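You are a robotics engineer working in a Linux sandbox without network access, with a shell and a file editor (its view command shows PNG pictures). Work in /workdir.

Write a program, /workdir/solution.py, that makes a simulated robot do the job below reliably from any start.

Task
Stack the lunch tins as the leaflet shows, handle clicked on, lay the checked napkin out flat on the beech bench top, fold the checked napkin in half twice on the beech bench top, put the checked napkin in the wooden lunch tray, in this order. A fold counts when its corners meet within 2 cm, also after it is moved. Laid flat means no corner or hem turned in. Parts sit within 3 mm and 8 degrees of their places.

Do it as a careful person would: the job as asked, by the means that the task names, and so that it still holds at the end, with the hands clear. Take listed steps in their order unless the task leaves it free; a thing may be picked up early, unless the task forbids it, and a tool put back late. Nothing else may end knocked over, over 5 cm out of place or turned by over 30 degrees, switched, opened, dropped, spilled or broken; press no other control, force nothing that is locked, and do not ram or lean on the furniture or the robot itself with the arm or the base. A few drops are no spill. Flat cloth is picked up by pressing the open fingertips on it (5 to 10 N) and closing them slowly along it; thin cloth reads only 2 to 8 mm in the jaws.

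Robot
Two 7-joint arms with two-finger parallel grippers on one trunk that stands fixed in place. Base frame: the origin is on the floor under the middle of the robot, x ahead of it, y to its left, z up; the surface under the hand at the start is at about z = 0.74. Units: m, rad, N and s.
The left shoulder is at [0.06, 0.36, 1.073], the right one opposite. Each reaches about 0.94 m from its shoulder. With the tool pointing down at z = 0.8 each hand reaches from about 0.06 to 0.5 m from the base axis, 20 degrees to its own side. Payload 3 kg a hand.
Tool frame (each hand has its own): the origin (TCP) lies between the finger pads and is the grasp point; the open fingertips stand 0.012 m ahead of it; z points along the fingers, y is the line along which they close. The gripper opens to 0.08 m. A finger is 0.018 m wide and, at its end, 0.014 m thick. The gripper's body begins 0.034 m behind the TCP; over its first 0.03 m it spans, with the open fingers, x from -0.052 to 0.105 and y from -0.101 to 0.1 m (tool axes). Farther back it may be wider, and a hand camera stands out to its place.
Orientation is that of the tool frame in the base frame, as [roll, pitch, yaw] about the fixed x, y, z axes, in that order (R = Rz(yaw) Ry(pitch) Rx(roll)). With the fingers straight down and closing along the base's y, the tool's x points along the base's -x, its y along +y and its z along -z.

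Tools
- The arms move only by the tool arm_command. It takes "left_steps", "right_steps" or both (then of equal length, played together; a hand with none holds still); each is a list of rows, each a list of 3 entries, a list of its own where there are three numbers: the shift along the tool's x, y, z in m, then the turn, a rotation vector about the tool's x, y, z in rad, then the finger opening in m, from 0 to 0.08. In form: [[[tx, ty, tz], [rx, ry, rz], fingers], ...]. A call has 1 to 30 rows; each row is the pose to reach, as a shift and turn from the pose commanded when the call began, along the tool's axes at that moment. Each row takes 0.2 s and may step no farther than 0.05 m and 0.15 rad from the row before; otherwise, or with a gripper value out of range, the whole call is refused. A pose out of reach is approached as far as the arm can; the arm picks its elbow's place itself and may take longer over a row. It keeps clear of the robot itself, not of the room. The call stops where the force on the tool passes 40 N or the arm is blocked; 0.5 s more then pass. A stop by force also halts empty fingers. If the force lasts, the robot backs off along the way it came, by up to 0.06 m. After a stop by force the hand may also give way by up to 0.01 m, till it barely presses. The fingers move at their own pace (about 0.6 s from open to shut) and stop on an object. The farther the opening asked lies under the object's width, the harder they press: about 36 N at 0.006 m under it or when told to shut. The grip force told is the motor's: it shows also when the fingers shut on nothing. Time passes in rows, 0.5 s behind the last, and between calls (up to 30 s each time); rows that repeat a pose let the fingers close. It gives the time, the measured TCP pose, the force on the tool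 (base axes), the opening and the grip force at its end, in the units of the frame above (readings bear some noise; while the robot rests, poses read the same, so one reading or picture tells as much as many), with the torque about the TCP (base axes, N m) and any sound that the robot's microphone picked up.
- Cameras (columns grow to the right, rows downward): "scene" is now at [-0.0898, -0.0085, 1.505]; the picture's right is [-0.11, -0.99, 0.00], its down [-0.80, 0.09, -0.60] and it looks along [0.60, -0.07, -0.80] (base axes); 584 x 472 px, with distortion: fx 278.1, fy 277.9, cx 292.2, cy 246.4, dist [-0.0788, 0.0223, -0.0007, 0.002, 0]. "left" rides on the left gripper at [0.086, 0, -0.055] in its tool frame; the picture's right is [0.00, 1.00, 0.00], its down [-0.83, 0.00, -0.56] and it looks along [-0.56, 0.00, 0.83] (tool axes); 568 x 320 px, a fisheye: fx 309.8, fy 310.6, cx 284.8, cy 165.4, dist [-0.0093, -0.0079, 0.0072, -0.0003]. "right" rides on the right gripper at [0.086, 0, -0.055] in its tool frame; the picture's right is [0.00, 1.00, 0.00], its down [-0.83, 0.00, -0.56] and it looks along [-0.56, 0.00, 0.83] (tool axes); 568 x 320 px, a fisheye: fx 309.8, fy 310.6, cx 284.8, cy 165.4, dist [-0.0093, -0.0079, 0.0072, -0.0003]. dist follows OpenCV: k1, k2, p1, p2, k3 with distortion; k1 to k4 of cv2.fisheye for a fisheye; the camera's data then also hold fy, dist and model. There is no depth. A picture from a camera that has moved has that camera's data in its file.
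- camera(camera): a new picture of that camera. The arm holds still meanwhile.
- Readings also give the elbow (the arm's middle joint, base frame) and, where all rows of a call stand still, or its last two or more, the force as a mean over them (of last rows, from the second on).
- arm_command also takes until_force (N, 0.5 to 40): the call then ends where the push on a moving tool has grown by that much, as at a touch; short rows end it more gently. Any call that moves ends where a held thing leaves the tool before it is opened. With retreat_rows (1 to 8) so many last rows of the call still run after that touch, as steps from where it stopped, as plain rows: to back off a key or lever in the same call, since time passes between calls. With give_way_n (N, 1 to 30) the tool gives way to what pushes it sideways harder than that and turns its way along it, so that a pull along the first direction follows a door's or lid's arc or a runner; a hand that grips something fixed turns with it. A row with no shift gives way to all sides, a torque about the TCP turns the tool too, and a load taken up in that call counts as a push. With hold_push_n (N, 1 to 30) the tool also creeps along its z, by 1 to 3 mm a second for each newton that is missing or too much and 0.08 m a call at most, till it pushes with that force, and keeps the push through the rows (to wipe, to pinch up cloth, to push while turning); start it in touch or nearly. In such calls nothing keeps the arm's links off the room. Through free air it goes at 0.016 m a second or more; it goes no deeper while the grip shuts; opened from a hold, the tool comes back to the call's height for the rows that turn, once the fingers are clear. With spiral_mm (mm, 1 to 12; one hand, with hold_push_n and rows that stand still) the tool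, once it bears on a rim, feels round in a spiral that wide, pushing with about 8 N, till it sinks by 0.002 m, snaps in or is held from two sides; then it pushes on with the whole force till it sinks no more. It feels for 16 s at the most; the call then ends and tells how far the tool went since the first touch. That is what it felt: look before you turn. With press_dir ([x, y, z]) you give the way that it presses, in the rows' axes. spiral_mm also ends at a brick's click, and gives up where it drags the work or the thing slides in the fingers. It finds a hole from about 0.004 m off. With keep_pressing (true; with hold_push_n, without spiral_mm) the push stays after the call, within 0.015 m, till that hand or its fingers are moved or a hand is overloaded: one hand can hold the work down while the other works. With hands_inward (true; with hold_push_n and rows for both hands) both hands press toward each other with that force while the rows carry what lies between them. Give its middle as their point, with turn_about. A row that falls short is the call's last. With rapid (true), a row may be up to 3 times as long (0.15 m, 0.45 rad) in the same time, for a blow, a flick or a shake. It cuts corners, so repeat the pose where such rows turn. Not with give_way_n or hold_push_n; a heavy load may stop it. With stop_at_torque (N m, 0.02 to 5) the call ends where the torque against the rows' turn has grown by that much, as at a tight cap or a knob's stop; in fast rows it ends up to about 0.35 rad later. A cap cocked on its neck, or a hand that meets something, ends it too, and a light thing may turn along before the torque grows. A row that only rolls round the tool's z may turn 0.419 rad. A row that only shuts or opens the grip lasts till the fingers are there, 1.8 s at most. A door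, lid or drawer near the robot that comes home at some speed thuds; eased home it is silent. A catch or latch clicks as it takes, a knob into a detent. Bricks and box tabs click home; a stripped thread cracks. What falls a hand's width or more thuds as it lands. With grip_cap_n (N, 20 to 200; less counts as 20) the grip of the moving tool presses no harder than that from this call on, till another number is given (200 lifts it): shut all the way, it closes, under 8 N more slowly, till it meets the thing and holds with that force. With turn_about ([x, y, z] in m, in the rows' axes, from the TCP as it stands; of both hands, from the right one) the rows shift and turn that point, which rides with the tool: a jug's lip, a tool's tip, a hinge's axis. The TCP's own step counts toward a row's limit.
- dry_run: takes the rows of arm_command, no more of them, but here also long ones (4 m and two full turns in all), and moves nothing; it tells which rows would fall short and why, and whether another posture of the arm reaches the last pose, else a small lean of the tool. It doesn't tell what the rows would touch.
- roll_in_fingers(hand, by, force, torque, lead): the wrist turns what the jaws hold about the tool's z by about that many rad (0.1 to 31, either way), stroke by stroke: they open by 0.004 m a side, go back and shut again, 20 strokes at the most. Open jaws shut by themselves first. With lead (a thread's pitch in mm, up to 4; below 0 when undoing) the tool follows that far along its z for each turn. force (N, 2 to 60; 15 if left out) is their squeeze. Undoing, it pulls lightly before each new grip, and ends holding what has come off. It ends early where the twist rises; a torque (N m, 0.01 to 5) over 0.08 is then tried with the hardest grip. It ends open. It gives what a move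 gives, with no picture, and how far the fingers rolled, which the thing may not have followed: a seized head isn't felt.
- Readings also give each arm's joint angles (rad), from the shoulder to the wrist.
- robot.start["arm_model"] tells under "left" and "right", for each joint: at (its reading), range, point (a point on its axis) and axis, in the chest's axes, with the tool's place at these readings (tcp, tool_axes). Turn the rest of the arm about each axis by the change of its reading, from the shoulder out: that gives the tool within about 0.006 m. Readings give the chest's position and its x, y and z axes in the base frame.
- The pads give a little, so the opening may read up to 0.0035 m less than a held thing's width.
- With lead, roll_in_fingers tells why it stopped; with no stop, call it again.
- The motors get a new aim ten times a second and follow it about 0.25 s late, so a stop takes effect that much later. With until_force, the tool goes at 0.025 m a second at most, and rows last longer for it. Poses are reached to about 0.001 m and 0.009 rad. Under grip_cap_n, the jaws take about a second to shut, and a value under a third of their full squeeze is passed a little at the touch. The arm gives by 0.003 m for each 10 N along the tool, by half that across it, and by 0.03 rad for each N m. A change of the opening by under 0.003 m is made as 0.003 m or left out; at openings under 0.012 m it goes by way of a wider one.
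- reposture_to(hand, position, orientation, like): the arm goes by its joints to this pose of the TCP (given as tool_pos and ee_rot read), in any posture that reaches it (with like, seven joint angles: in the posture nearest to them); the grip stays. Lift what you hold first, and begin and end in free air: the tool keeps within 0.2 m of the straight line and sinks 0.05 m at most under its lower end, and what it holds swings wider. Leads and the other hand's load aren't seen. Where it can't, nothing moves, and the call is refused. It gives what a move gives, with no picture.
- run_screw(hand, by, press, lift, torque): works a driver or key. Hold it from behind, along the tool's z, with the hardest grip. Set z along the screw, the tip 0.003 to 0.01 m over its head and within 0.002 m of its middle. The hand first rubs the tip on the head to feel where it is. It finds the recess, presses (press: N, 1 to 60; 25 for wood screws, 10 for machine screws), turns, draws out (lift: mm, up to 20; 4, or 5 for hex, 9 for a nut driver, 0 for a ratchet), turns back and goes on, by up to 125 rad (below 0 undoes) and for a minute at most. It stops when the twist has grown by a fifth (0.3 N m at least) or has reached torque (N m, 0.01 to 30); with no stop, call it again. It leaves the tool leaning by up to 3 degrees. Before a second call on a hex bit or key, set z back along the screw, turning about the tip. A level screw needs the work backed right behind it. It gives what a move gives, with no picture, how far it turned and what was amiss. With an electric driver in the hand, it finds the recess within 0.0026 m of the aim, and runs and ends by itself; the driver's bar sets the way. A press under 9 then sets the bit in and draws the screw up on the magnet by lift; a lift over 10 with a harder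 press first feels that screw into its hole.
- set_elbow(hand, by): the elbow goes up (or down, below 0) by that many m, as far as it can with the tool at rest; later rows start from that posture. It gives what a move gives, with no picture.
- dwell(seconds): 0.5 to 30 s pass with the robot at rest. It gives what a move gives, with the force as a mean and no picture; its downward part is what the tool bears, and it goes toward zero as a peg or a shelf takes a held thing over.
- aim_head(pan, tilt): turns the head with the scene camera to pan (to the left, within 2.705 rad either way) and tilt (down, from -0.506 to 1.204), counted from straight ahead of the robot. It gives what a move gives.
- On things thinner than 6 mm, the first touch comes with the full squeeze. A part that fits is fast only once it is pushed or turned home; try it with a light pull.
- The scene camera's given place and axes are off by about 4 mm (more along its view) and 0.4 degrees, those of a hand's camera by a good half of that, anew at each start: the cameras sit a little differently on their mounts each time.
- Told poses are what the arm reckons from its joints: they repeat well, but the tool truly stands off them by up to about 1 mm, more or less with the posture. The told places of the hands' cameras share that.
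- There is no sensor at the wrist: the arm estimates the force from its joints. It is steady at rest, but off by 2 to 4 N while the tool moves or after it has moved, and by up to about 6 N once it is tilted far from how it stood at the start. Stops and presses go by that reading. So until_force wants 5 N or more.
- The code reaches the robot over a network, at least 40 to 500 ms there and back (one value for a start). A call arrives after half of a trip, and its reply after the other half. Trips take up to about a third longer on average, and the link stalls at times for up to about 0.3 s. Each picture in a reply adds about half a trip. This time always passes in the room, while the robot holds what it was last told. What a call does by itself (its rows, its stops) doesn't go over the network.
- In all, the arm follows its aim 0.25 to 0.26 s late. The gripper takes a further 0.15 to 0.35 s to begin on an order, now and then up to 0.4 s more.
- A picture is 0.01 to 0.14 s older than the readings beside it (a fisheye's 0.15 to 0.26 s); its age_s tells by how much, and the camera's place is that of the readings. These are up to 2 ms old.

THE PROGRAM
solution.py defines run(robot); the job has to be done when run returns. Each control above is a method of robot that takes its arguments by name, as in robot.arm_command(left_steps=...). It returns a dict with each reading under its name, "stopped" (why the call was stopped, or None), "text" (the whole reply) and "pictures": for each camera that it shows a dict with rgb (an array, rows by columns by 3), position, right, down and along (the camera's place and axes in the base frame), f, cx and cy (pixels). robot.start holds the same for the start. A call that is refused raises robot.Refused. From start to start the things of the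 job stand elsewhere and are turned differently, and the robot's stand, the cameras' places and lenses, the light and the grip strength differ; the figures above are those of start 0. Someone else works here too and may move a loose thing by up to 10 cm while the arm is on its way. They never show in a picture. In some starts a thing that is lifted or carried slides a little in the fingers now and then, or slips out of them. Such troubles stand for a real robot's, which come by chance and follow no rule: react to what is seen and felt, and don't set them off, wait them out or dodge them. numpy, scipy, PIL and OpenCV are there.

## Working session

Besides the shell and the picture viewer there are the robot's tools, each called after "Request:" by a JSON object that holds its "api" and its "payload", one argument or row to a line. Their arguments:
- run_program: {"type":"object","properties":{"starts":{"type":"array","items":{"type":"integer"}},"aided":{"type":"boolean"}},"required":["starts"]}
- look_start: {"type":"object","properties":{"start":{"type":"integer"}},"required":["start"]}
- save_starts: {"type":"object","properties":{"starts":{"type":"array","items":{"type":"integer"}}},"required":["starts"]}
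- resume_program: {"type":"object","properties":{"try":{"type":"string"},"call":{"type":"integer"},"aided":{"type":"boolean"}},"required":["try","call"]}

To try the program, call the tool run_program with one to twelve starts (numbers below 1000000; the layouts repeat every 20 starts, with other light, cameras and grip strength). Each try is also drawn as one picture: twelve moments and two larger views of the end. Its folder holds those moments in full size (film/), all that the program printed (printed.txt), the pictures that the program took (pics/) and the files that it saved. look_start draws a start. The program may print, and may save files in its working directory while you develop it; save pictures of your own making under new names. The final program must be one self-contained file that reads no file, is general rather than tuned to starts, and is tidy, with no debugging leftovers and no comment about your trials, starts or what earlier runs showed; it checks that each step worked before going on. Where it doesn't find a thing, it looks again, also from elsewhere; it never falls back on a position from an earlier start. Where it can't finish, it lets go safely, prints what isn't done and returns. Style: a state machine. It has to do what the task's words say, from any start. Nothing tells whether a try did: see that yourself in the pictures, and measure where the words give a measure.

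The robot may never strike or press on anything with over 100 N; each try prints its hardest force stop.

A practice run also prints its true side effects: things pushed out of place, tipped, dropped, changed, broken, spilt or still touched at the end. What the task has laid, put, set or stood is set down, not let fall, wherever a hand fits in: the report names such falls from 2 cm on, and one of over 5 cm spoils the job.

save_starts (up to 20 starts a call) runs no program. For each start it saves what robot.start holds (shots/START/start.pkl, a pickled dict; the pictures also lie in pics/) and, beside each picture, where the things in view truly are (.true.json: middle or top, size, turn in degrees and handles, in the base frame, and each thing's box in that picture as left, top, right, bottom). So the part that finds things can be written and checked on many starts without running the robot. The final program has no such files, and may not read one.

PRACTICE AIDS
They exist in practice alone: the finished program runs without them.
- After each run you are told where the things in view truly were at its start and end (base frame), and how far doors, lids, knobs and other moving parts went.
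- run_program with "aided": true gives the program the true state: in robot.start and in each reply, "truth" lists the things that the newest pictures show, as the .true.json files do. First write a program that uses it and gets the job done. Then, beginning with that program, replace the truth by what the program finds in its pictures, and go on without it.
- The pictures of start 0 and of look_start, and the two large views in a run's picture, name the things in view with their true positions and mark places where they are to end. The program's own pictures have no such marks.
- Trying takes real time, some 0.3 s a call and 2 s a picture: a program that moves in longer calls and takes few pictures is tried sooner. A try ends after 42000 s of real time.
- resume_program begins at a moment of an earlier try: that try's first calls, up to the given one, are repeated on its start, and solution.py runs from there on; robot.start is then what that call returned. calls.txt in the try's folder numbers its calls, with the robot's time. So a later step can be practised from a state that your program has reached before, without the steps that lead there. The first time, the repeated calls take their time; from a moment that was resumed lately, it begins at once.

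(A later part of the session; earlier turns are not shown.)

```bash
cd /workdir; cat dev/p6_clothsee.py; grep -n "drape\|Drape" dev/old_p7_v3.py
```

```text
# ---------------------------------------------------------------- seeing the napkin

NAPKIN = 0.352
CHECKS = 24
CHECK = NAPKIN / CHECKS


@dataclass
class Corner:
    """A point of the napkin's outline; match tells how much the checks there look like one of its own corners."""
    tip: np.ndarray
    inward: np.ndarray
    angle: float
    flaw: float
    match: float = 0.0

    @property
    def grade(self):
        """About 1 for a corner of the napkin that lies flat, below 0.5 for other points."""
        return self.match - 0.8 * abs(self.angle - np.pi / 2) - 40 * max(self.flaw - 0.002, 0)

    def hem(self, side):
        """The direction of the hem that leaves the corner to the left (1) or right (-1) of its middle line."""
        return heading(bearing(self.inward) + side * self.angle / 2)


class Cloth:
    """The napkin as it shows in a plan."""

    def __init__(self, plan):
        self.plan = plan
        redness, yellowness = chroma(cv2.GaussianBlur(plan.rgb, (0, 0), 0.7))
        self.redness = redness
        self.mask = self._segment(redness, yellowness)
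        self.area = self.mask.sum() * plan.cell ** 2
        self.middle = plan.xy[self.mask].mean(0) if self.area else None
        contours, _ = cv2.findContours(self.mask.astype(np.uint8), cv2.RETR_EXTERNAL, cv2.CHAIN_APPROX_NONE)
        self.outline = self._evened(plan.place(contours[0][:, 0, ::-1])) if self.area > 4e-4 else np.zeros((0, 2))
        self.cut = plan.at(plan.grown(~np.pad(plan.seen[1:-1, 1:-1], 1), 0.004), self.outline) > 0
        self.corners = self._corners()

    def _segment(self, redness, yellowness):
        plan = self.plan
        tint = redness - 1.2 * yellowness
        wood = np.percentile(tint[plan.seen], 35) if plan.seen.any() else 0
        red = plan.opened(plan.seen & (tint > wood + 0.55) & (redness > 0.4), 0.0018)
        labels, count = ndimage.label(red)
        sizes = np.bincount(labels.ravel()) * plan.cell ** 2
        squares = red & (sizes < 4 * CHECK ** 2)[labels]
        core = largest_patch(plan.closed(squares, 0.016), squares / sizes[labels])
        if len(np.unique(labels[core & squares])) < 6:
            return np.zeros_like(core)
        core = largest_patch(plan.closed(red & plan.grown(core, 0.03), 0.014), core)
        near = plan.grown(core, 1.7 * CHECK)
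        around = plan.seen & plan.grown(near, 0.03) & ~near
        on_red_wood = around.any() and np.median(redness[around]) > np.percentile(redness[core], 10) + 0.2
        paleness = np.minimum(redness, 0.3) * (0.4 if on_red_wood else 1) - 1.2 * yellowness
        white = np.percentile(paleness[core], 25)
        floor = np.percentile(paleness[around], 50) if around.any() else wood
        glare = (plan.rgb[..., 1] > 243) & (redness < 0.06) & ~plan.grown(core, 1.1 * CHECK)
        cloth = plan.seen & near & ~glare & (paleness > white - np.clip(0.42 * (white - floor), 0.06, 0.16))
        cloth = plan.opened(ndimage.binary_fill_holes(cloth | core), 0.003)
        return ndimage.binary_fill_holes(largest_patch(plan.closed(cloth, 0.008), core))

    @staticmethod
    def _evened(outline):
        """The outline with a point every 2 mm."""
        ring = np.vstack([outline, outline[:1]])
        run = np.r_[0, np.cumsum(np.linalg.norm(np.diff(ring, axis=0), axis=1))]
        return np.stack([np.interp(np.arange(0, run[-1], 0.002), run, ring[:, k]) for k in (0, 1)], -1)

    def _corners(self, arm=20):
        """Places where two fairly straight stretches of the outline meet in a point."""
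        ring = self.outline
        if len(ring) < 4 * arm:
            return []
        chord = (np.roll(ring, arm, 0) + np.roll(ring, -arm, 0)) / 2
        sharpness = np.linalg.norm(chord - ring, axis=1) * (self.plan.at(self.mask, (chord + ring) / 2) > 0.5)
        peaks = (sharpness == ndimage.maximum_filter1d(sharpness, arm + 1, mode="wrap")) & (sharpness > 0.014)
        found = []
        for i in np.flatnonzero(peaks):
            if self.cut[(i + np.arange(-arm // 2, arm // 2 + 1)) % len(ring)].any():
                continue
            sides = [ring[(i + way * np.arange(5, arm + 5)) % len(ring)] for way in (-1, 1)]
            lines = [fit_line(side) for side in sides]
            ways = [way * np.sign(way @ (middle - ring[i])) for middle, way in lines]
            tip = crossing(*lines)
            flaw = max(np.abs((side - tip) @ across(way)).max() for side, way in zip(sides, ways))
            if dist(tip, ring[i]) > 0.018:
                tip, flaw = ring[i], flaw + 0.01
            inward = unit(ways[0] + ways[1])
            found.append(Corner(tip, inward, np.arccos(np.clip(ways[0] @ ways[1], -1, 1)), flaw,
                                self._corner_match(tip, inward)))
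        return found

    def _likeness(self, points, u, v):
        """Best correlation, over small shifts, of the picture with the checks at check coordinates u and v."""
        shifts = np.array([[x, y] for x in (-1, 0, 1) for y in (-1, 0, 1)]) * 0.003
        seen = np.minimum(self.plan.at(self.redness, points + shifts[:, None]), 0.8)
        stripes = np.array([((u + i) % 2 < 1) * 1.0 + ((v + j) % 2 < 1) for i in (0, 1) for j in (0, 1)])
        seen, checks = [(m - m.mean(1)[:, None]) / (m.std(1)[:, None] + 1e-6) for m in (seen, stripes ** 2)]
        return (checks @ seen.T / len(u)).max(1)

    def _corner_match(self, tip, inward):
        u, v = np.mgrid[0.25:3:0.5, 0.25:3:0.5].reshape(2, -1)
        ways = [heading(bearing(inward) - np.pi / 4 + twist) for twist in (-0.1, 0, 0.1)]
        return max(self._likeness(tip + CHECK * (np.outer(u, w) + np.outer(v, across(w))), u, v).max() for w in ways)

    def sides(self, corner):
        """A corner's hems, first the one across which the cloth lies flatter."""
        u, v = np.mgrid[0.25:3.5:0.5, 0.25:2:0.5].reshape(2, -1)
        strips = {side: np.outer(u, corner.hem(-side)) + side * np.outer(v, across(corner.hem(-side))) for side in (-1, 1)}
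        return sorted(strips, key=lambda side: -self._likeness(corner.tip + CHECK * strips[side], u, v).max())

    def edge_at(self, spot, inward, leeway=0.025):
        """The spot moved along a line onto the outline, or None where the outline does not show there."""
        depth, aside = (self.outline - spot) @ inward, (self.outline - spot) @ across(inward)
        here = (abs(depth) < leeway) & (abs(aside) < 0.012) & ~self.cut
        return spot + inward * np.percentile(depth[here], 20) if here.sum() > 5 else None

    def phase(self, spot, way, breadth=1.75):
        """How far, as an angle, a spot lies along a way behind the beginning of a red stripe; breadth is in checks."""
        t, s = np.mgrid[-1.875:2:0.25, -breadth:breadth:8j].reshape(2, -1)
        seen = self.plan.at(self.redness, spot + CHECK * (np.outer(t, way) + np.outer(s, across(way))))
        return np.angle(1j * seen @ np.exp(-1j * np.pi * t))

    def halfway(self, a, b):
        """The point between two points of the outline that has as many checks before it as behind it."""
        points = np.linspace(a + unit(b - a) * 2 * CHECK, b - unit(b - a) * 2 * CHECK, 81)
        count = np.unwrap([self.phase(point, unit(b - a)) for point in points])
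        if abs((count[-1] - count[0]) / np.pi + 4 - CHECKS) > 1.6:
            return (a + b) / 2
        return points[np.argmin(abs(count - (count[0] + count[-1]) / 2))]

    def bend(self, a, b):
        """How far the outline strays from the straight line between two of its points."""
        i, j = sorted(int(np.argmin(np.linalg.norm(self.outline - p, axis=1))) for p in (a, b))
        stretches = self.outline[i:j + 1], np.vstack([self.outline[j:], self.outline[:i + 1]])
        return np.abs((min(stretches, key=len) - a) @ across(unit(b - a))).max()

    def hems(self):
        """Pairs of the napkin's own corners that have one hem between them, the neatest first."""
        found = []
        for a, b in combinations([k for k in self.corners if k.grade > 0.35], 2):
            way = unit(b.tip - a.tip)
            same_side = (a.inward @ across(way)) * (b.inward @ across(way)) > 0.2
            if same_side and min(a.inward @ way, -b.inward @ way) > 0.35 and 0.3 < dist(a.tip, b.tip) < 0.37:
                fault = abs(dist(a.tip, b.tip) - NAPKIN) + 0.5 * self.bend(a.tip, b.tip)
                found.append((fault - 0.03 * min(a.grade, b.grade), a, b))
        return [(a, b) for _, a, b in sorted(found, key=lambda entry: entry[0])]

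    def quad(self):
        """The corners of the four-sided figure that fits the outline, in order round it, or None."""
        if len(self.outline) < 80 or self.cut.mean() > 0.1:
            return None
        box = cv2.boxPoints(cv2.minAreaRect(self.outline.astype(np.float32))).astype(float)
        lines = []
        for a, b in zip(box, np.roll(box, -1, 0)):
            along = (self.outline - a) @ unit(b - a) / dist(a, b)
            side = self.outline[(abs(along - 0.5) < 0.4) & (abs((self.outline - a) @ across(unit(b - a))) < 0.035)]
            if len(side) < 15:
                return None
            lines.append(fit_line(side))
        return np.array([crossing(lines[k - 1], lines[k]) for k in range(4)])

    def flatness(self):
        """How well the worst part shows the checks of the open napkin, and how much its worst corner or hem lacks."""
        quad = self.quad()
        if quad is None or self.area < 0.9 * NAPKIN ** 2:
            return 0.0, NAPKIN
        blocks = []
        for i, j in np.mgrid[:CHECKS:4, :CHECKS:4].reshape(2, -1).T:
            u, v = np.mgrid[i + 0.25:i + 4:0.5, j + 0.25:j + 4:0.5].reshape(2, -1)
            s, t = u / CHECKS, v / CHECKS
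            blocks.append(self._likeness(np.stack([(1 - s) * (1 - t), s * (1 - t), s * t, (1 - s) * t], -1) @ quad, u, v))
        rim = np.vstack([np.linspace(a, b, 24) for a, b in zip(quad, np.roll(quad, -1, 0))])
        gaps = np.linalg.norm(rim[:, None] - self.outline, axis=-1).min(1)
        return np.min(blocks, 0).max(), gaps.max()
60:class Drape(Lay):
476:    def plan_drape(self):
484:        wish = Drape(self.site + (0.01, 0.1), np.radians(90), 1, END_SPAN, 0.146, END_PITCH)
488:        """The drape moved so that the held end comes down on the end that lies on the bench."""
508:        lay = self.plan_drape()
```

```bash
cd /workdir; diff dev/p7_napkin.py dev/old_p7_v7.py | grep '^>' | cut -c3-; cat dev/p3_room.py | sed -n 1,124p
```

```text
CLOSE_SPAN = 0.132
STACK_ROLL = 0.0017
ARCH = (0.12, 0.06), (0.35, 0.08), (0.53, 0.05), (0.7, 0.02)
        self.strip = self.plan_strip()
    def edge_grips(self, left, right, cloths=None, gather=GATHER):
        span, pitch, *stack = (length - 0.032, 0.0) if length > 0.25 else (CLOSE_SPAN, CLOSE_PITCH, STACK_ROLL)
            grips[hand] = self.hem_grip(hand, pose.point[:2] if spot is None else spot, inward, pose.yaw, gather, *stack).pitched(pitch)
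    def view_edge(self, left, right):
        """The ends of an edge after a close look by both hands, and what each hand sees."""
        grips = self.edge_grips(left, right)[0]
        return corners, dict(zip(HANDS, cloths))

    def take_edge(self, left, right, least=ONE_LAYER, gather=GATHER):
        """Both hands take an edge; gives the side it faces, or 0 if they missed."""
        corners, cloths = self.view_edge(left, right)
        grips, inward, side = self.edge_grips(*corners, cloths, gather)
        """The grips moved, after a close look, onto the nearest border between the checks."""
        return {hand: grips[hand].shifted(*-way * CHECK * beyond[hand] / np.pi) for hand in HANDS}

    def plan_strip(self):
        """Where to lay the once folded napkin, so that both hands reach its ends and, beside the tray, its middle."""
        def later(lay):
            way = heading(lay.angle)
            hands = [pair(lay.middle + way * along, lay.angle + np.pi / 2, CLOSE_SPAN, BENCH_Z + FINGERTIP, 0.044, CLOSE_PITCH)
                     for along in (0.011 - HALF, 0.011, HALF - 0.01)]
            beside = self.berth.gap(rectangle(lay.middle + way * HALF / 2, lay.angle, HALF + 0.04, HALF)).min()
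            return min(beside, *map(self.room.ease, hands))

        wishes = [Lay(self.site + (-0.03, 0.06), np.radians(30), side, RIDGE_SPAN, 0.155, extra=0.07) for side in (1, -1)]
        return self.plan_lay(wishes, NAPKIN, 0.18, 0.015, later)
        if not self.pinch(self.on_border(cloth, best(ridges, self.room.ease, 0)[0]), force=10):
        self.lay(self.strip)
        self.to_fold = self.strip.way
        self.folded(NAPKIN, HALF)
        """Look at the folded napkin from above; it has to be neat and of that size."""
                return
    def from_hems(self, corners):
        """An end of the once folded napkin, measured from its hems so that a hand's grip lies well inside both."""
        hems, fold = sorted(corners, key=lambda k: k.tip @ self.to_fold)
        moved = replace(fold, tip=hems.tip + unit(fold.tip - hems.tip) * (CLOSE_SPAN + 0.04))
        return [k if k is hems else moved for k in corners]

    def left_behind(self, hand, grip, inward):
        """Whether cloth still lies where a hand has just gathered it up."""
        edge = grip.point[:2] + inward * (grip.opening / 2 - GATHER)
        cloth = self.glance(hand, edge, 0.1, 0.0008)
        depth, aside = np.mgrid[0.004:0.013:0.002, -0.006:0.013:0.003].reshape(2, -1)
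        share = cloth.plan.at(cloth.mask, edge + np.outer(depth, inward) + np.outer(aside, heading(grip.yaw))).mean()
        log('  behind', hand, share)
        return share > 0.4
    def take_end(self, ends):
        """Both hands take an end of the once folded napkin; the one at its hems goes first and upright, to catch both layers."""
        corners, cloths = self.view_edge(*ends)
        grips, inward, _ = self.edge_grips(*self.from_hems(corners), cloths)
        first, second = sorted(HANDS, key=lambda hand: grips[hand].point[:2] @ self.to_fold)
        self.press(self.hover({first: grips[first].pitched(-CLOSE_PITCH)}), inward)
        raised = arms.pose[first].shifted(z=0.012)
        arms.go(first, raised, raised.pitched(CLOSE_PITCH))
        if not self.holds(first) or self.left_behind(first, grips[first], inward):
            self.release([first], -inward)
        self.press(self.hover({second: grips[second]}), inward)
        return False
    def turn_over(self, ends):
        """Carry the held end in an arch onto the other one, and stroke forward what stands up from the fingers."""
        arms = self.arms
        grips, inward, _ = self.edge_grips(*self.from_hems(ends))
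        start, landing = dict(arms.pose), {}
        for hand, grip in grips.items():
            pose = Pose(grip.point + vec(inward * grip.opening / 2, 0), start[hand].yaw).pitched(CLOSE_PITCH)
            pose = pose.but(opening=0.05).within_reach(hand, 0.3)
            landing[hand] = pose.shifted(z=BENCH_Z + 0.007 - pose.lowest).but(opening=0.0)
        arch = [{hand: start[hand].toward(landing[hand], share).at_height(BENCH_Z + FINGERTIP + up) for hand in HANDS}
                for share, up in ARCH]
        self.draw(arch[:2])
        self.draw(arch[2:] + [landing], speed=0.15, ease=4)
        self.spy()
        arms.play({hand: [pose.but(opening=0.05)] * 3 for hand, pose in landing.items()})
        self.spy()
        stroke = (0.015, 0.001), (0.03, 0.003), (0.045, 0.006), (0.06, 0.012)
        arms.play({hand: [pose.but(opening=0.05).shifted(*-inward * on, up) for on, up in stroke] for hand, pose in landing.items()})
        log(arms.reading['text'][:300])
        self.spy()
        self.part_hands()

    def spy(self):
        pass

    def fold_twice(self):
        """Lay the near end of the once folded napkin on the far one."""
            way = unit(self.quad[0] + self.quad[3] - self.quad[1] - self.quad[2])
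            way *= np.sign(way[0])
            if self.take_end(edge_toward(self.quad, -way)):
                self.turn_over(edge_toward(self.quad, way))
                self.to_fold, self.last_seen = -way, self.quad.mean(0) + way * HALF / 2
                return self.folded(HALF, HALF)
            self.part_hands()
            self.folded(NAPKIN, HALF)
        return Lay(tray.centre, tray.yaw + np.pi / 2, 1, CLOSE_SPAN, 0.14, CLOSE_PITCH, 0.09, floor=TRAY_FLOOR + 0.002)
        places = product(np.arange(-0.41, -0.2, 0.015), np.arange(0.405, 0.57, 0.015), (0.0, 0.2))
            if self.take_edge(*edge_toward(self.quad, self.to_fold), TWO_LAYERS, PACKET_GATHER):
                self.lay(self.tray_lay(self.room.tray))
                self.part_hands()
                return self.check_in_tray()


# ---------------------------------------------------------------- the room

TRAY_HALF = 0.125
TRAY_FLOOR = 0.745
TRAY_TOP = 0.77
BOARD_HALF = 0.16
BOARD_Z = 0.752
HAND_BALLS = np.array([[0, y, -0.069, 0.035] for y in (-0.07, -0.035, 0, 0.035, 0.07)] + [
    [0, 0, -0.005, 0.02], [0, 0.03, -0.02, 0.015], [0, -0.03, -0.02, 0.015], [-0.033, 0, -0.056, 0.022],
    [0.05, 0, -0.065, 0.025], [0.086, 0, -0.06, 0.026], [0, 0, -0.16, 0.06]])


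@dataclass(frozen=True)
class Square:
    centre: np.ndarray
    yaw: float
    half: float

    def gap(self, points):
        """Distances of points from the square, below 0 inside it."""
        way = heading(self.yaw)
        beyond = np.abs((points - self.centre) @ np.array([way, across(way)]).T) - self.half
        return np.linalg.norm(np.maximum(beyond, 0), axis=-1) + np.minimum(beyond.max(-1), 0)

    def rim(self):
        return rectangle(self.centre, self.yaw, 2 * self.half, 2 * self.half)


def rectangle(centre, angle, length, width):
    """Points along the sides of a rectangle whose length lies at an angle."""
    a, b = heading(angle) * length / 2, across(heading(angle)) * width / 2
    corners = centre + np.array([a + b, a - b, -a - b, b - a, a + b])
    return np.vstack([np.linspace(p, q, 6, endpoint=False) for p, q in zip(corners, corners[1:])])


@dataclass
class Room:
    """The bench's near and right edges and what stands on it; posts are rows of x, y, radius and top."""
    near: float
    right: float
    board: Square
    tray: Square
    posts: np.ndarray

    def floor_gap(self, points, tray=True):
        """The least distance of points on the bench from its edges and from the things on it."""
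        gaps = [points[:, 0] - self.near, points[:, 1] - self.right, self.board.gap(points),
                np.linalg.norm(points[:, None] - self.posts[:, :2], axis=-1) - self.posts[:, 2]]
        return min(gap.min() for gap in gaps + [self.tray.gap(points)] * tray)

    def level(self, xy):
        """The height of the surface at a place."""
        return BOARD_Z if self.board.gap(xy) < 0.03 else TRAY_FLOOR if self.tray.gap(xy) < 0 else BENCH_Z

    def clearance(self, pose):
        """How far a hand stays from the things that stand up from the bench."""
        balls = pose.point + HAND_BALLS[:, :3] @ pose.axes.T
        beside = np.linalg.norm(balls[:, None, :2] - self.posts[:, :2], axis=-1) - self.posts[:, 2]
        posts = np.maximum(beside, balls[:, 2:] - self.posts[:, 3]).min(1, initial=1)
        walls = np.maximum(abs(self.tray.gap(balls[:, :2])), balls[:, 2] - TRAY_TOP + 0.008)
        return (np.minimum(posts, walls) - HAND_BALLS[:, 3]).min()

    def wrist_gap(self, hand, pose):
        """How far the wrist, which stands off the hand toward the shoulder, stays from those things."""
        fingers, arm = pose.axes[:, 2], SHOULDER[hand] - pose.flange
        wrist = pose.flange + 0.088 * unit(arm - fingers * (arm @ fingers))
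        beside = np.linalg.norm(wrist[:2] - self.posts[:, :2], axis=-1) - self.posts[:, 2]
        return np.hypot(np.maximum(beside, 0), np.maximum(wrist[2] - self.posts[:, 3], 0)).min(initial=1) - 0.075

    def ease(self, poses):
        """The least margin that hands have to the limits of their arms and wrists, to things and to each other."""
        margins = [arm_gap(poses)] if len(poses) == 2 else []
        for hand, pose in poses.items():
            twist = SIDE[hand] * (pose.yaw - bearing(pose.point - SHOULDER[hand]))
            margins += [pose.reach(hand), 0.1 * min(1.9 - twist, twist + 3.45), self.clearance(pose), self.wrist_gap(hand, pose)]
        return min(margins)


def find_square(plan, redness, half):
    """The square of that size which is redder along the inside of its sides than outside them, or None."""
    steps = np.arange(-round(1.5 * half / plan.cell), round(1.5 * half / plan.cell) + 1) * plan.cell
    grid = np.stack(np.meshgrid(steps, steps, indexing="ij"), -1)
    found = []
    for yaw in np.radians(np.arange(-45, 45, 2.5)):
        score = 0
        for way in (heading(yaw + k * np.pi / 2) for k in range(4)):
            inside = (half - grid @ way) / 0.01
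            kernel = inside * np.exp(-inside ** 2) * (abs(grid @ across(way)) < half - 0.01)
            score += np.clip(cv2.filter2D(np.float32(redness), -1, 2 * kernel / abs(kernel).sum()), -0.15, 0.15) / 4
        found.append((score.max(), Square(plan.xy.reshape(-1, 2)[score.argmax()], yaw, half)))
    score, square = max(found, key=lambda entry: entry[0])
    return square if score > 0.045 else None


def find_room(view):
    """The room as the head's camera shows it, or None."""
    plan = Plan(view, (0.62, -0.08), 0.78, BENCH_Z + 0.008, 0.004)
    x, y = np.moveaxis(plan.xy, -1, 0)
    redness, yellowness = chroma(cv2.GaussianBlur(plan.rgb, (0, 0), 0.8))
    middle = plan.seen & (np.hypot(x - 0.7, y + 0.15) < 0.25)
    red, yellow = np.median(redness[middle]), np.median(yellowness[middle])
    wood = plan.seen & (yellowness > 0.62 * yellow) & (redness > 0.4 * red)
    patch = largest_patch(plan.opened(wood, 0.012), middle)
    near = np.median(np.where(patch, x, np.inf).min(0)[patch.any(0)]) + 0.016
    right = np.median(np.where(patch, y, np.inf).min(1)[patch.any(1)][:150])
    shade = np.where(wood | (redness > red), np.clip(redness - red, -0.1, 0.25), 0)
    tray = find_square(plan, shade, TRAY_HALF)
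    board = tray and find_square(plan, shade * (tray.gap(plan.xy) > 0.04), BOARD_HALF)
    if not board:
        return None
    others = plan.seen & ~wood & (x > near + 0.02) & (x < near + 0.7) & (y > right + 0.02) & (y < right + 1.19)
    others = plan.opened(others & (board.gap(plan.xy) > 0.03) & (tray.gap(plan.xy) > 0.02), 0.008)
    labels, count = ndimage.label(plan.closed(others, 0.02))
    posts = [np.zeros((0, 4))]
    for thing in (labels == k + 1 for k in range(count)):
        napkin_or_arm = redness[thing].mean() > red or x[thing].min() < near + 0.04
        if not napkin_or_arm:
            depth = np.cumsum(thing, 0) * plan.cell
            height = np.minimum(0.02 + 1.4 * depth, 0.27 if thing.sum() * plan.cell ** 2 > 0.03 else 0.035)
            cells = np.dstack([x, y, np.full(x.shape, 0.018), BENCH_Z + height])
            posts.append(cells[::6, ::6][(thing & (depth < 0.2))[::6, ::6]])
    return Room(near, right, board, tray, np.vstack(posts))
```

```bash
cd /workdir; sed -n 55,75p dev/old_p7_v3.py; sed -n 470,530p dev/old_p7_v3.py; cat dev/p8_tray.py dev/p9_job.py; cat dev/t_mock.py | head -80; cat dev/x_43.py; cat dev/lg.sh dev/ed.py
```

```text
    def corners(self, width, way):
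        """The left and right corner of the laid cloth's edge that faces a way."""
        return edge_toward(rectangle(self.middle, self.angle, width, self.length + GATHER)[::6], way)


class Drape(Lay):
    """A lay that draws the lower half out backward and then lays the held half over it."""

    def path(self):
        return ((-0.048, 0.342), (0.027, 0.282), (0.177, 0.132), (0.257, 0.087), (0.18, 0.127),
                (0.11, 0.122), (0.05, 0.075), (0.02, 0.032), (0, DROP + 0.003))

    def footprint(self, width):
        return rectangle(self.middle + self.way * 0.01, self.angle, width, self.length + 0.1)


def edge_toward(quad, way):
    """The left and right corner of a four-sided figure's edge that faces a way."""
    ends = sorted(np.argsort(quad @ way)[2:], key=lambda k: -quad[k, 1])
    return [Corner(quad[k], unit(unit(quad[k - 1] - quad[k]) + unit(quad[k - 3] - quad[k])), np.pi / 2, 0) for k in ends]

            if self.take_edge(*edge_toward(self.quad, way)):
                return
            self.part_hands()
            self.folded(length, HALF)
        raise Trouble("the folded napkin was not caught")

    def plan_drape(self):
        """Where to fold the second time, so that the tray can be brought alongside."""
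        later = replace(self.room, tray=self.berth)

        def beside_tray(lay):
            packet = rectangle(lay.middle, lay.angle, HALF, HALF)
            return min(self.berth.gap(packet).min() - 0.005, later.ease(self.edge_grips(*lay.corners(HALF, -lay.way))[0]))

        wish = Drape(self.site + (0.01, 0.1), np.radians(90), 1, END_SPAN, 0.146, END_PITCH)
        return self.plan_lay(wish, HALF, [1], 0.4, 0.025, beside_tray)

    def onto_lower_half(self, lay):
        """The drape moved so that the held end comes down on the end that lies on the bench."""
        ends, sides = [], []
        for hand in HANDS:
            cloth = self.glance(hand, lay.middle, 0.17, 0.001)
            outward = SIDE[hand] * heading(lay.angle)
            end = cloth.edge_at(lay.end + lay.way * OVERLAP + outward * 0.045, -lay.way, 0.07)
            side = None if end is None else cloth.edge_at(end - lay.way * 0.045 + outward * 0.043, -outward, 0.04)
            if side is None:
                raise Trouble("the napkin's lower half is not to be seen")
            ends.append(end)
            sides.append(side)
        moved = replace(lay, angle=nearest_angle(bearing(ends[0] - ends[1]), lay.angle))
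        middle = crossing((ends[0], heading(moved.angle)), (np.mean(sides, 0), moved.way))
        log('  lower', (middle - lay.end) * 1000, np.degrees(moved.angle - lay.angle), dist(*sides))
        return replace(moved, middle=moved.middle + middle - moved.way * OVERLAP - moved.end)

    def fold_twice(self):
        """Lift the strip by its near end, draw its lower half out on the bench and lay the upper half over it."""
        along = unit(self.quad[1] + self.quad[2] - self.quad[0] - self.quad[3])
        self.take_folded(-along * np.sign(along[0]), NAPKIN)
        lay = self.plan_drape()
        self.hoist(lay)
        self.draw(lay.stations()[1:5])
        lay = self.onto_lower_half(lay)
        self.draw(lay.stations()[5:], ease=3)
        self.release(HANDS, lay.way)
        self.spine, self.last_seen = -lay.way, lay.middle
        self.part_hands()
        self.folded(HALF, HALF)

    def part_hands(self):
        self.arms.follow({hand: [self.arms.pose[hand].shifted(y=0.03 * SIDE[hand], z=0.12)] for hand in HANDS}, leeway=0.2)

    # ------------------------------------------------------------ into the tray

    def tray_lay(self, tray):
        return Lay(tray.centre, tray.yaw + np.pi / 2, -1, END_SPAN, 0.14, END_PITCH, floor=TRAY_FLOOR + 0.003)

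    def plan_berth(self):
        """The place farthest to the right where both hands reach into the tray."""
        def margin(tray):
            gap = self.room.floor_gap(tray.rim(), tray=False) + 0.012
            return gap - 0.02 if gap < 0 else min(gap, self.ease(self.tray_lay(tray)))


# ---------------------------------------------------------------- moving the tray

ASIDE = {hand: Pose(vec(0.45, 0.5 * SIDE[hand], 1.15), -0.5 * SIDE[hand]) for hand in HANDS}


def step_aside(arms):
    """Both hands up and out of the head's view."""
    arms.follow({hand: [arms.pose[hand].at_height(max(arms.pose[hand].point[2], 1.0)), ASIDE[hand]] for hand in HANDS}, leeway=1)


class Tray:
    """Slides the tray over the bench with the right hand on its far wall."""

    def __init__(self, arms, room):
        self.arms, self.room = arms, room
        self.home = None
        self.parking = Square(vec(room.near + 0.185, room.right + 0.14), 0.0, TRAY_HALF)

    def locate(self):
        room = self.room
        for distance in (0.4, 0.48, 0.4):
            view = viewpoint(vec(room.tray.centre + (0.015, 0), BENCH_Z), distance, 0.0, 0.13).within_reach("right")
            self.arms.travel({"right": view}, room, leeway=0.2)
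            tray = find_tray(self.arms.look("right"), room.tray.centre, 0.13)
            if tray:
                room.tray = tray
                return
            step_aside(self.arms)
            room.tray = (find_room(self.arms.look("scene")) or room).tray
        raise Trouble("the tray is not to be seen")

    @staticmethod
    def grip(tray, opening, up=0.0):
        return Pose(vec(tray.centre + heading(tray.yaw) * 0.1225, TRAY_TOP + 0.002 + up), tray.yaw + np.pi / 2, opening)

    def take(self):
        arms = self.arms
        for _ in range(3):
            self.locate()
            tray = self.room.tray
            arms.travel({"right": self.grip(tray, 0.03, 0.08)}, self.room)
            arms.go("right", self.grip(tray, 0.03, 0.018))
            if not arms.play(arms.rows({"right": [self.grip(tray, 0.03)]}, 0.05), until_force=9):
                arms.play({"right": [self.grip(tray, 0.0)]}, grip_cap_n=40)
                if 0.0025 < arms.width("right") < 0.012:
                    self.home = self.home or tray
                    return
            self.let_go()
        raise Trouble("the tray was not caught")

    def let_go(self):
        pose = self.arms.measured("right").but(opening=0.02)
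        self.arms.go("right", pose, pose, pose, pose.shifted(z=0.08), leeway=1)

    def slide(self, goal):
        """Along the bench's near side, round the things farther back."""
        self.take()
        start = self.room.tray
        nearer, farther = sorted((start, goal), key=lambda tray: tray.centre[0])
        corner = replace(farther, centre=vec(nearer.centre[0], farther.centre[1]))
        try:
            self.arms.go("right", self.grip(corner, 0.0), self.grip(goal, 0.0), speed=0.15)
            if self.arms.width("right") < 0.0025:
                raise Trouble("the tray slipped")
            self.room.tray = goal
        finally:
            self.let_go()

    def stands_at(self, place):
        tray = self.room.tray
        return dist(tray.centre, place.centre) < 0.025 and abs(nearest_angle(tray.yaw - place.yaw, 0, np.pi / 2)) < 0.15


# ---------------------------------------------------------------- the job

class Job:
    """The state machine: each state is a method that does one step, checks it, and names the next state."""

    TRIES = {"look_round": 4, "stack_tins": 24, "flatten": 12}
    CLOTH_STEPS = "flatten", "fold_once", "fold_twice", "fill_tray", "check"
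    TASKS = ("the tins are not stacked with the handle clicked on", "the napkin is not laid out flat",
             "the napkin is not folded twice", "the napkin is not in the tray", "the tray is not back in its place")

    def __init__(self, robot):
        self.robot, self.arms = robot, Arms(robot)
        self.room = self.tins = self.tray = self.napkin = self.cloth = None
        self.visits = {}
        self.done = 0

    def look_round(self):
        self.robot.aim_head(pan=(0.0, -0.15, 0.15, 0.0)[self.visits["look_round"] - 1], tilt=0.9)
        step_aside(self.arms)
        self.room = find_room(self.arms.look("scene"))
        if not self.room:
            return "look_round"
        self.tins, self.tray = Tins(self.arms, self.room), Tray(self.arms, self.room)
        return "stack_tins"

    def stack_tins(self):
        self.tins.survey()
        if PARTS[self.tins.top] is not GRIP:
            self.tins.add()
            return "stack_tins"
        self.done = 1
        self.napkin = Napkin(self.arms, self.room)
        return "park_tray"

    def park_tray(self):
        self.arms.travel({"left": self.napkin.rest}, self.room, leeway=0.2)
        self.tray.locate()
        if self.tray.home is None or not self.tray.stands_at(self.tray.parking):
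            self.tray.slide(self.tray.parking)
        return "flatten"

    def flatten(self):
        self.done = 1
        self.cloth = self.napkin.flatten()
        self.done = 2
        return "fold_once"

    def fold_once(self):
        self.napkin.fold_once(self.cloth)
        return "fold_twice"

    def fold_twice(self):
        self.napkin.fold_twice()
        self.done = 3
        return "fetch_tray"

    def fetch_tray(self):
        self.tray.slide(self.napkin.berth)
        return "fill_tray"

    def fill_tray(self):
        self.napkin.put_in_tray()
        self.done = 4
        return "return_tray"

    def return_tray(self):
        self.tray.slide(self.tray.home)
        self.tray.locate()
        return "check" if self.tray.stands_at(self.tray.home) else "return_tray"

    def check(self):
        self.napkin.check_in_tray()
        self.done = 5
        return "finish"

    def recover(self, state):
        """Free the hands after a step that did not work."""
        if state == "stack_tins" and self.tins.carrying:
            self.tins.set_down()
        if state in self.CLOTH_STEPS:
            self.napkin.let_go()

    def finish(self):
        if self.tray and self.tray.home and not self.tray.stands_at(self.tray.home):
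            step_aside(self.arms)
            self.tray.slide(self.tray.home)
        step_aside(self.arms)

    def attempt(self, action, *arguments):
        """Do something again till nothing stops it, three times at the most."""
        for _ in range(3):
            with suppress(Trouble, self.robot.Refused):
                return action(*arguments)

    def run(self):
        state = "look_round"
        while state != "finish":
            self.visits[state] = self.visits.get(state, 0) + 1
            if self.visits[state] > self.TRIES.get(state, 14):
                break
            try:
                log('##', state, self.arms.reading["t"])
                state = getattr(self, state)()
            except (Trouble, self.robot.Refused) as trouble:
                print(f"{state}: {str(trouble)[:70]}")
                log('TROUBLE', str(trouble)[:100], [l[:150] for l in self.arms.reading['text'].split('\n') if 'reach' in l])
                self.attempt(self.recover, state)
                if state in self.CLOTH_STEPS:
                    state = "park_tray"
        self.attempt(self.finish)
        print("done" if self.done == len(self.TASKS) else "not done: " + "; ".join(self.TASKS[self.done:]))


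def run(robot):
    Job(robot).run()
from tl import *
import tl,time
def log(*a): print(*[np.round(x,3).tolist() if isinstance(x,(np.ndarray,float)) else x for x in a]) if VERB else 0
tl.log=log; VERB=len(sys.argv)>2
class Robot:
    class Refused(Exception): pass
    def __init__(s,start): s.start=start; s.r=dict(start); s.t=0
    def arm_command(s,left_steps=None,right_steps=None,**k):
        for h,st in (('left',left_steps),('right',right_steps)):
            if not st: continue
            assert len(st)<=30
            p=np.array([[0,0,0]]+[q[0] for q in st]); R=Rotation.from_rotvec([[0,0,0]]+[q[1] for q in st])
            assert np.linalg.norm(np.diff(p,axis=0),axis=1).max()<=0.0501,(h,np.linalg.norm(np.diff(p,axis=0),axis=1).max())
            assert (R[:-1].inv()*R[1:]).magnitude().max()<=0.1501; assert all(0<=q[2]<=0.08 for q in st)
            A=Rotation.from_euler('xyz',s.r[h+'_ee_rot']); s.r[h+'_tool_pos']=s.r[h+'_tool_pos']+A.apply(p[-1]); s.r[h+'_ee_rot']=(A*R[-1]).as_euler('xyz'); s.r[h+'_gripper_width']=max(st[-1][2],getattr(s,'w',0.002))
            n=len(st)
        assert not(left_steps and right_steps) or len(left_steps)==len(right_steps)
        s.t+=n*.2+.6; s.r.update(left_wrist_force=[0,0,0],right_wrist_force=[0,0,0],stopped=None,text='',t=s.t); return dict(s.r)
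class FV:
    clear=None
    def __init__(s,st): s.st=st
    def sample(s,p,image=0):
        if image is None: return np.ones(p.shape[:2])
        c,a,L,W=s.st; u=(p[...,:2]-c)@heading(a)+L/2; v=(p[...,:2]-c)@across(heading(a))+W/2
        k=(u//CHECK%2+v//CHECK%2).astype(int); col=np.array([[235,232,228],[220,165,160],[170,30,35]])[k]
        return np.where(((u>0)&(u<L)&(v>0)&(v<W))[...,None],col,[215,175,115])
class N(Napkin):
    def left_behind(s,*a): return False
    def turn_over(s,ends):
        super().turn_over(ends); c,a,L,W=s.st; s.st=(c+heading(a)*.088,a,.176,.176)
    def glance(s,hand,at,half,cell=0.0012): return Cloth(Plan(FV(s.st),at,half,0.742,cell))
    def draw_out(s,t):
        super().draw_out(t); s.st=(s.trail_start+s.trail_way*0.34,bearing(s.trail_way)+np.pi/4,.352,.352)
    def lay(s,lay,hands=HANDS):
        super().lay(lay,hands); L=lay.length
        s.st=(lay.middle,lay.angle,.352,.352) if L>.3 else (lay.middle+lay.way*.05,lay.angle+np.pi/4,.33,.33) if L>.2 else (lay.middle,lay.angle,.352,.176) if L>.154 else (lay.middle,lay.angle,.176,.176)
for n in map(int,sys.argv[1].split(',')):
    st=pickle.load(open('../shots/%d/start.pkl'%n,'rb')); rb=Robot(st); arms=Arms(rb); t0=time.time()
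    room=find_room(View(st['pictures']['scene'])); T={t['name']:t for t in __import__('json').load(open(glob.glob('../shots/%d/pics/*scene*.true.json'%n)[0]))['things']}
    c=T['green lunch carrier']; b=upright(c['centre'][:2],.752,np.radians(c['yaw']))
    room.posts=np.vstack([room.posts]+[vec(e[:2],.008,.914) for e in b.place(RODS)]+[vec(b.point[:2],.048,.917)])
    step_aside(arms); k=N(arms,room); room.tray=Tray(arms,room).parking; k.st=(k.site,.3,.15,.2)
    try:
        cl=k.flatten(); a=rb.t; k.lay_again(cl); cl=k.look(); k.fold_once(cl); rb.w=.003; k.fold_twice(); room.tray=k.berth; k.put_in_tray(); k.let_go()
        print(n,'ok',round(a),round(rb.t),'cpu',round(time.time()-t0))
    except Trouble as e: import traceback; print(n,e,[f.name for f in traceback.extract_tb(e.__traceback__)])
class TNapkin(Napkin):
    def plan_strip(s): pass
    def spy(s): s.arms.look('left')
    def hoist(s,lay):
        super().hoist(lay)
        s.hung()
    def hung(s): s.arms.look('scene')
def run(robot):
    r=Spy(robot); r.cloth=1; arms=Arms(r); room=ROOM
    k=TNapkin(arms,room); tray=Tray(arms,room); room.tray=tray.parking
    k.to_fold=across(heading(np.radians(150))); k.last_seen=vec(.565,-.12)
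    k.folded(NAPKIN,HALF)
    k.fold_twice()
    tray.slide(k.berth)
    k.put_in_tray()
#!/bin/bash
r=$1; shift
for s in "$@"; do echo "== $s"; cat /workdir/runs/${r}_start$s/log.txt | grep -v -E "${SKIP:-refine|strips|apex ease}" | sed -e 's/^ *//' -e 's/ t=\([0-9]*\)\.[0-9]\]/ \1]/' -e "s/[()']//g" -e 's/, /,/g' -e 's/ top 0\./ ^/' | cut -c1-${W:-150}; done
import re
class Ed:
    def __init__(s,f): s.f='/workdir/dev/'+f; s.s=open(s.f).read()
    def sub(s,a,b,n=1):
        assert s.s.count(a)==n,(s.s.count(a),a); s.s=s.s.replace(a,b); return s
    def method(s,name,new):
        m=re.search(r'(    @(staticmethod|property)\n)?    def %s\(.*?(?=\n    (def |@|# ---)|\n\n(def |class |# ---|@)|\Z)'%name,s.s,re.S)
        s.s=s.s[:m.start()]+(new.strip('\n')+'\n' if new else '')+s.s[m.end()+(not new):]; return s
    def func(s,name,new):
        m=re.search(r'^def %s\(.*?(?=\n\n(def |class |# ---|@)|\Z)'%name,s.s,re.S|re.M)
        s.s=s.s[:m.start()]+new.strip('\n')+'\n'+s.s[m.end():]; return s
    def save(s): open(s.f,'w').write(s.s)
```

```bash
cd /workdir; grep -r -l "other arm" runs/0[234]*/log.txt runs/0[234]*/calls.txt 2>/dev/null | head -30; for r in 032_start10 044_start10 041_start10 042_start10; do echo $r; grep -h -B3 -A1 "other arm" runs/$r/log.txt | cut -c1-220; done; tail -5 runs/044_start10/calls.txt | cut -c1-400; cat dev/t_geo.py | head -40
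```

```text
runs/023_start17/log.txt
runs/029_start12/log.txt
runs/032_start10/log.txt
runs/034_start16/log.txt
runs/039_start112/log.txt
runs/044_start10/log.txt
032_start10
   [10 t=142] press [('l', 44.6, 13.9, 8)]
   [11 t=142.3] fold_twice open 0.49 top 0.759 [[748,-131,2],[750,-136,3],[453,28,0],[452,38,1]] P5,10
   [12 t=145] press [('r', 45.0, 16.2, 1)]
   [12 t=144.6] stopped in row 8 (left hand): the arm was blocked (arm near the other arm); the commanded 
   [13 t=144.6] fold_twice open 0.49 top 0.759 [[749,-131,2],[751,-136,3],[453,28,0],[451,38,1]] P5,10
044_start10
folded [6, 0, 1, 5] 1.0466
   [40 t=185.9] close_look open 0.27 top 0.765 [[793,-128,2],[795,-134,3],[764,-140,9],[782,-133,17]] S32
   [45 t=194] press [('r', 3.2, 15.5, 7)]
   [47 t=195.6] stopped in row 2 (left hand): the arm was blocked (arm near the other arm); the commanded 
041_start10
042_start10
108 188.7 s arm_command
109 190.1 s arm_command
110 193.6 s arm_command
111 194.7 s arm_command
112 195.6 s arm_command
from tl import *
import tl,json,time
tl.log=lambda *a:0
def room_of(n):
    st=pickle.load(open('../shots/%d/start.pkl'%n,'rb'))
    room=find_room(View(st['pictures']['scene'])); T={t['name']:t for t in json.load(open(glob.glob('../shots/%d/pics/*scene*.true.json'%n)[0]))['things']}
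    c=T['green lunch carrier']; b=upright(c['centre'][:2],.752,np.radians(c['yaw']))
    room.posts=np.vstack([room.posts]+[vec(e[:2],.008,.914) for e in b.place(RODS)]+[vec(b.point[:2],.048,.917)])
    room.tray=Tray(None,room).parking
    return room
def grips(mid,way,pitch=0.2,span=0.135): return pair(mid,nearest_angle(bearing(across(way)),np.pi/2),span,BENCH_Z+FINGERTIP+0.002,0.044,pitch)
if __name__=='__main__':
  for n in map(int,sys.argv[1].split(',')):
    room=room_of(n); k=Napkin(None,room)
    berths={}
    for side in (-1,1):
        def margin(tray):
            gap = room.floor_gap(tray.rim(), tray=False) + 0.012
            return gap - 0.02 if gap < 0 else min(gap, k.ease(replace(k.tray_lay(tray),side=side)))
        places = product(np.arange(-0.46, -0.2, 0.015), np.arange(0.36, 0.57, 0.015), (0.0, 0.2))
        berths[side]=best((Square(vec(x, y), yaw, TRAY_HALF) for y, x, yaw in places), margin, 0.01)
    print(n,'site',k.site.round(2),'near %.2f'%room.near,{s:(b.centre.round(3).tolist(),b.yaw,round(e,3)) for s,(b,e) in berths.items()})
    res={}
    for ang,side,d in product((20,30,40,140,150,160),(1,-1),(1,-1)):
        way=heading(np.radians(ang)); way=way*np.sign(way[0])*d; berth=berths[d][0]; later=replace(room,tray=berth)
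        out=[]
        for x,y in product(np.arange(-4,5)*0.025,np.arange(-4,6)*0.025):
            m=k.site+(x,y); lay=Lay(m,np.radians(ang),side,RIDGE_SPAN,0.155,extra=0.07)
            ms=[room.floor_gap(lay.footprint(NAPKIN))]
            if ms[0]<-0.02: continue
            ms+=[berth.gap(rectangle(m+way*HALF/2,lay.angle,HALF,HALF)).min()-0.005]
            if ms[-1]<-0.02: continue
            ms+=[room.ease(grips(m-way*0.165,way)),room.ease(grips(m+way*0.165,way)),later.ease(grips(m+way*0.015,way))]
            if min(ms)<-0.02: continue
            ms+=[k.ease(lay)]
            out.append((min(ms),m,ms))
        if out: res[ang,side,d]=max(out,key=lambda o:o[0])
    for key in sorted(res,key=lambda q:-res[q][0])[:4]: print('    ',key,res[key][1].round(3),np.int32(np.array(res[key][2])*1000))
```

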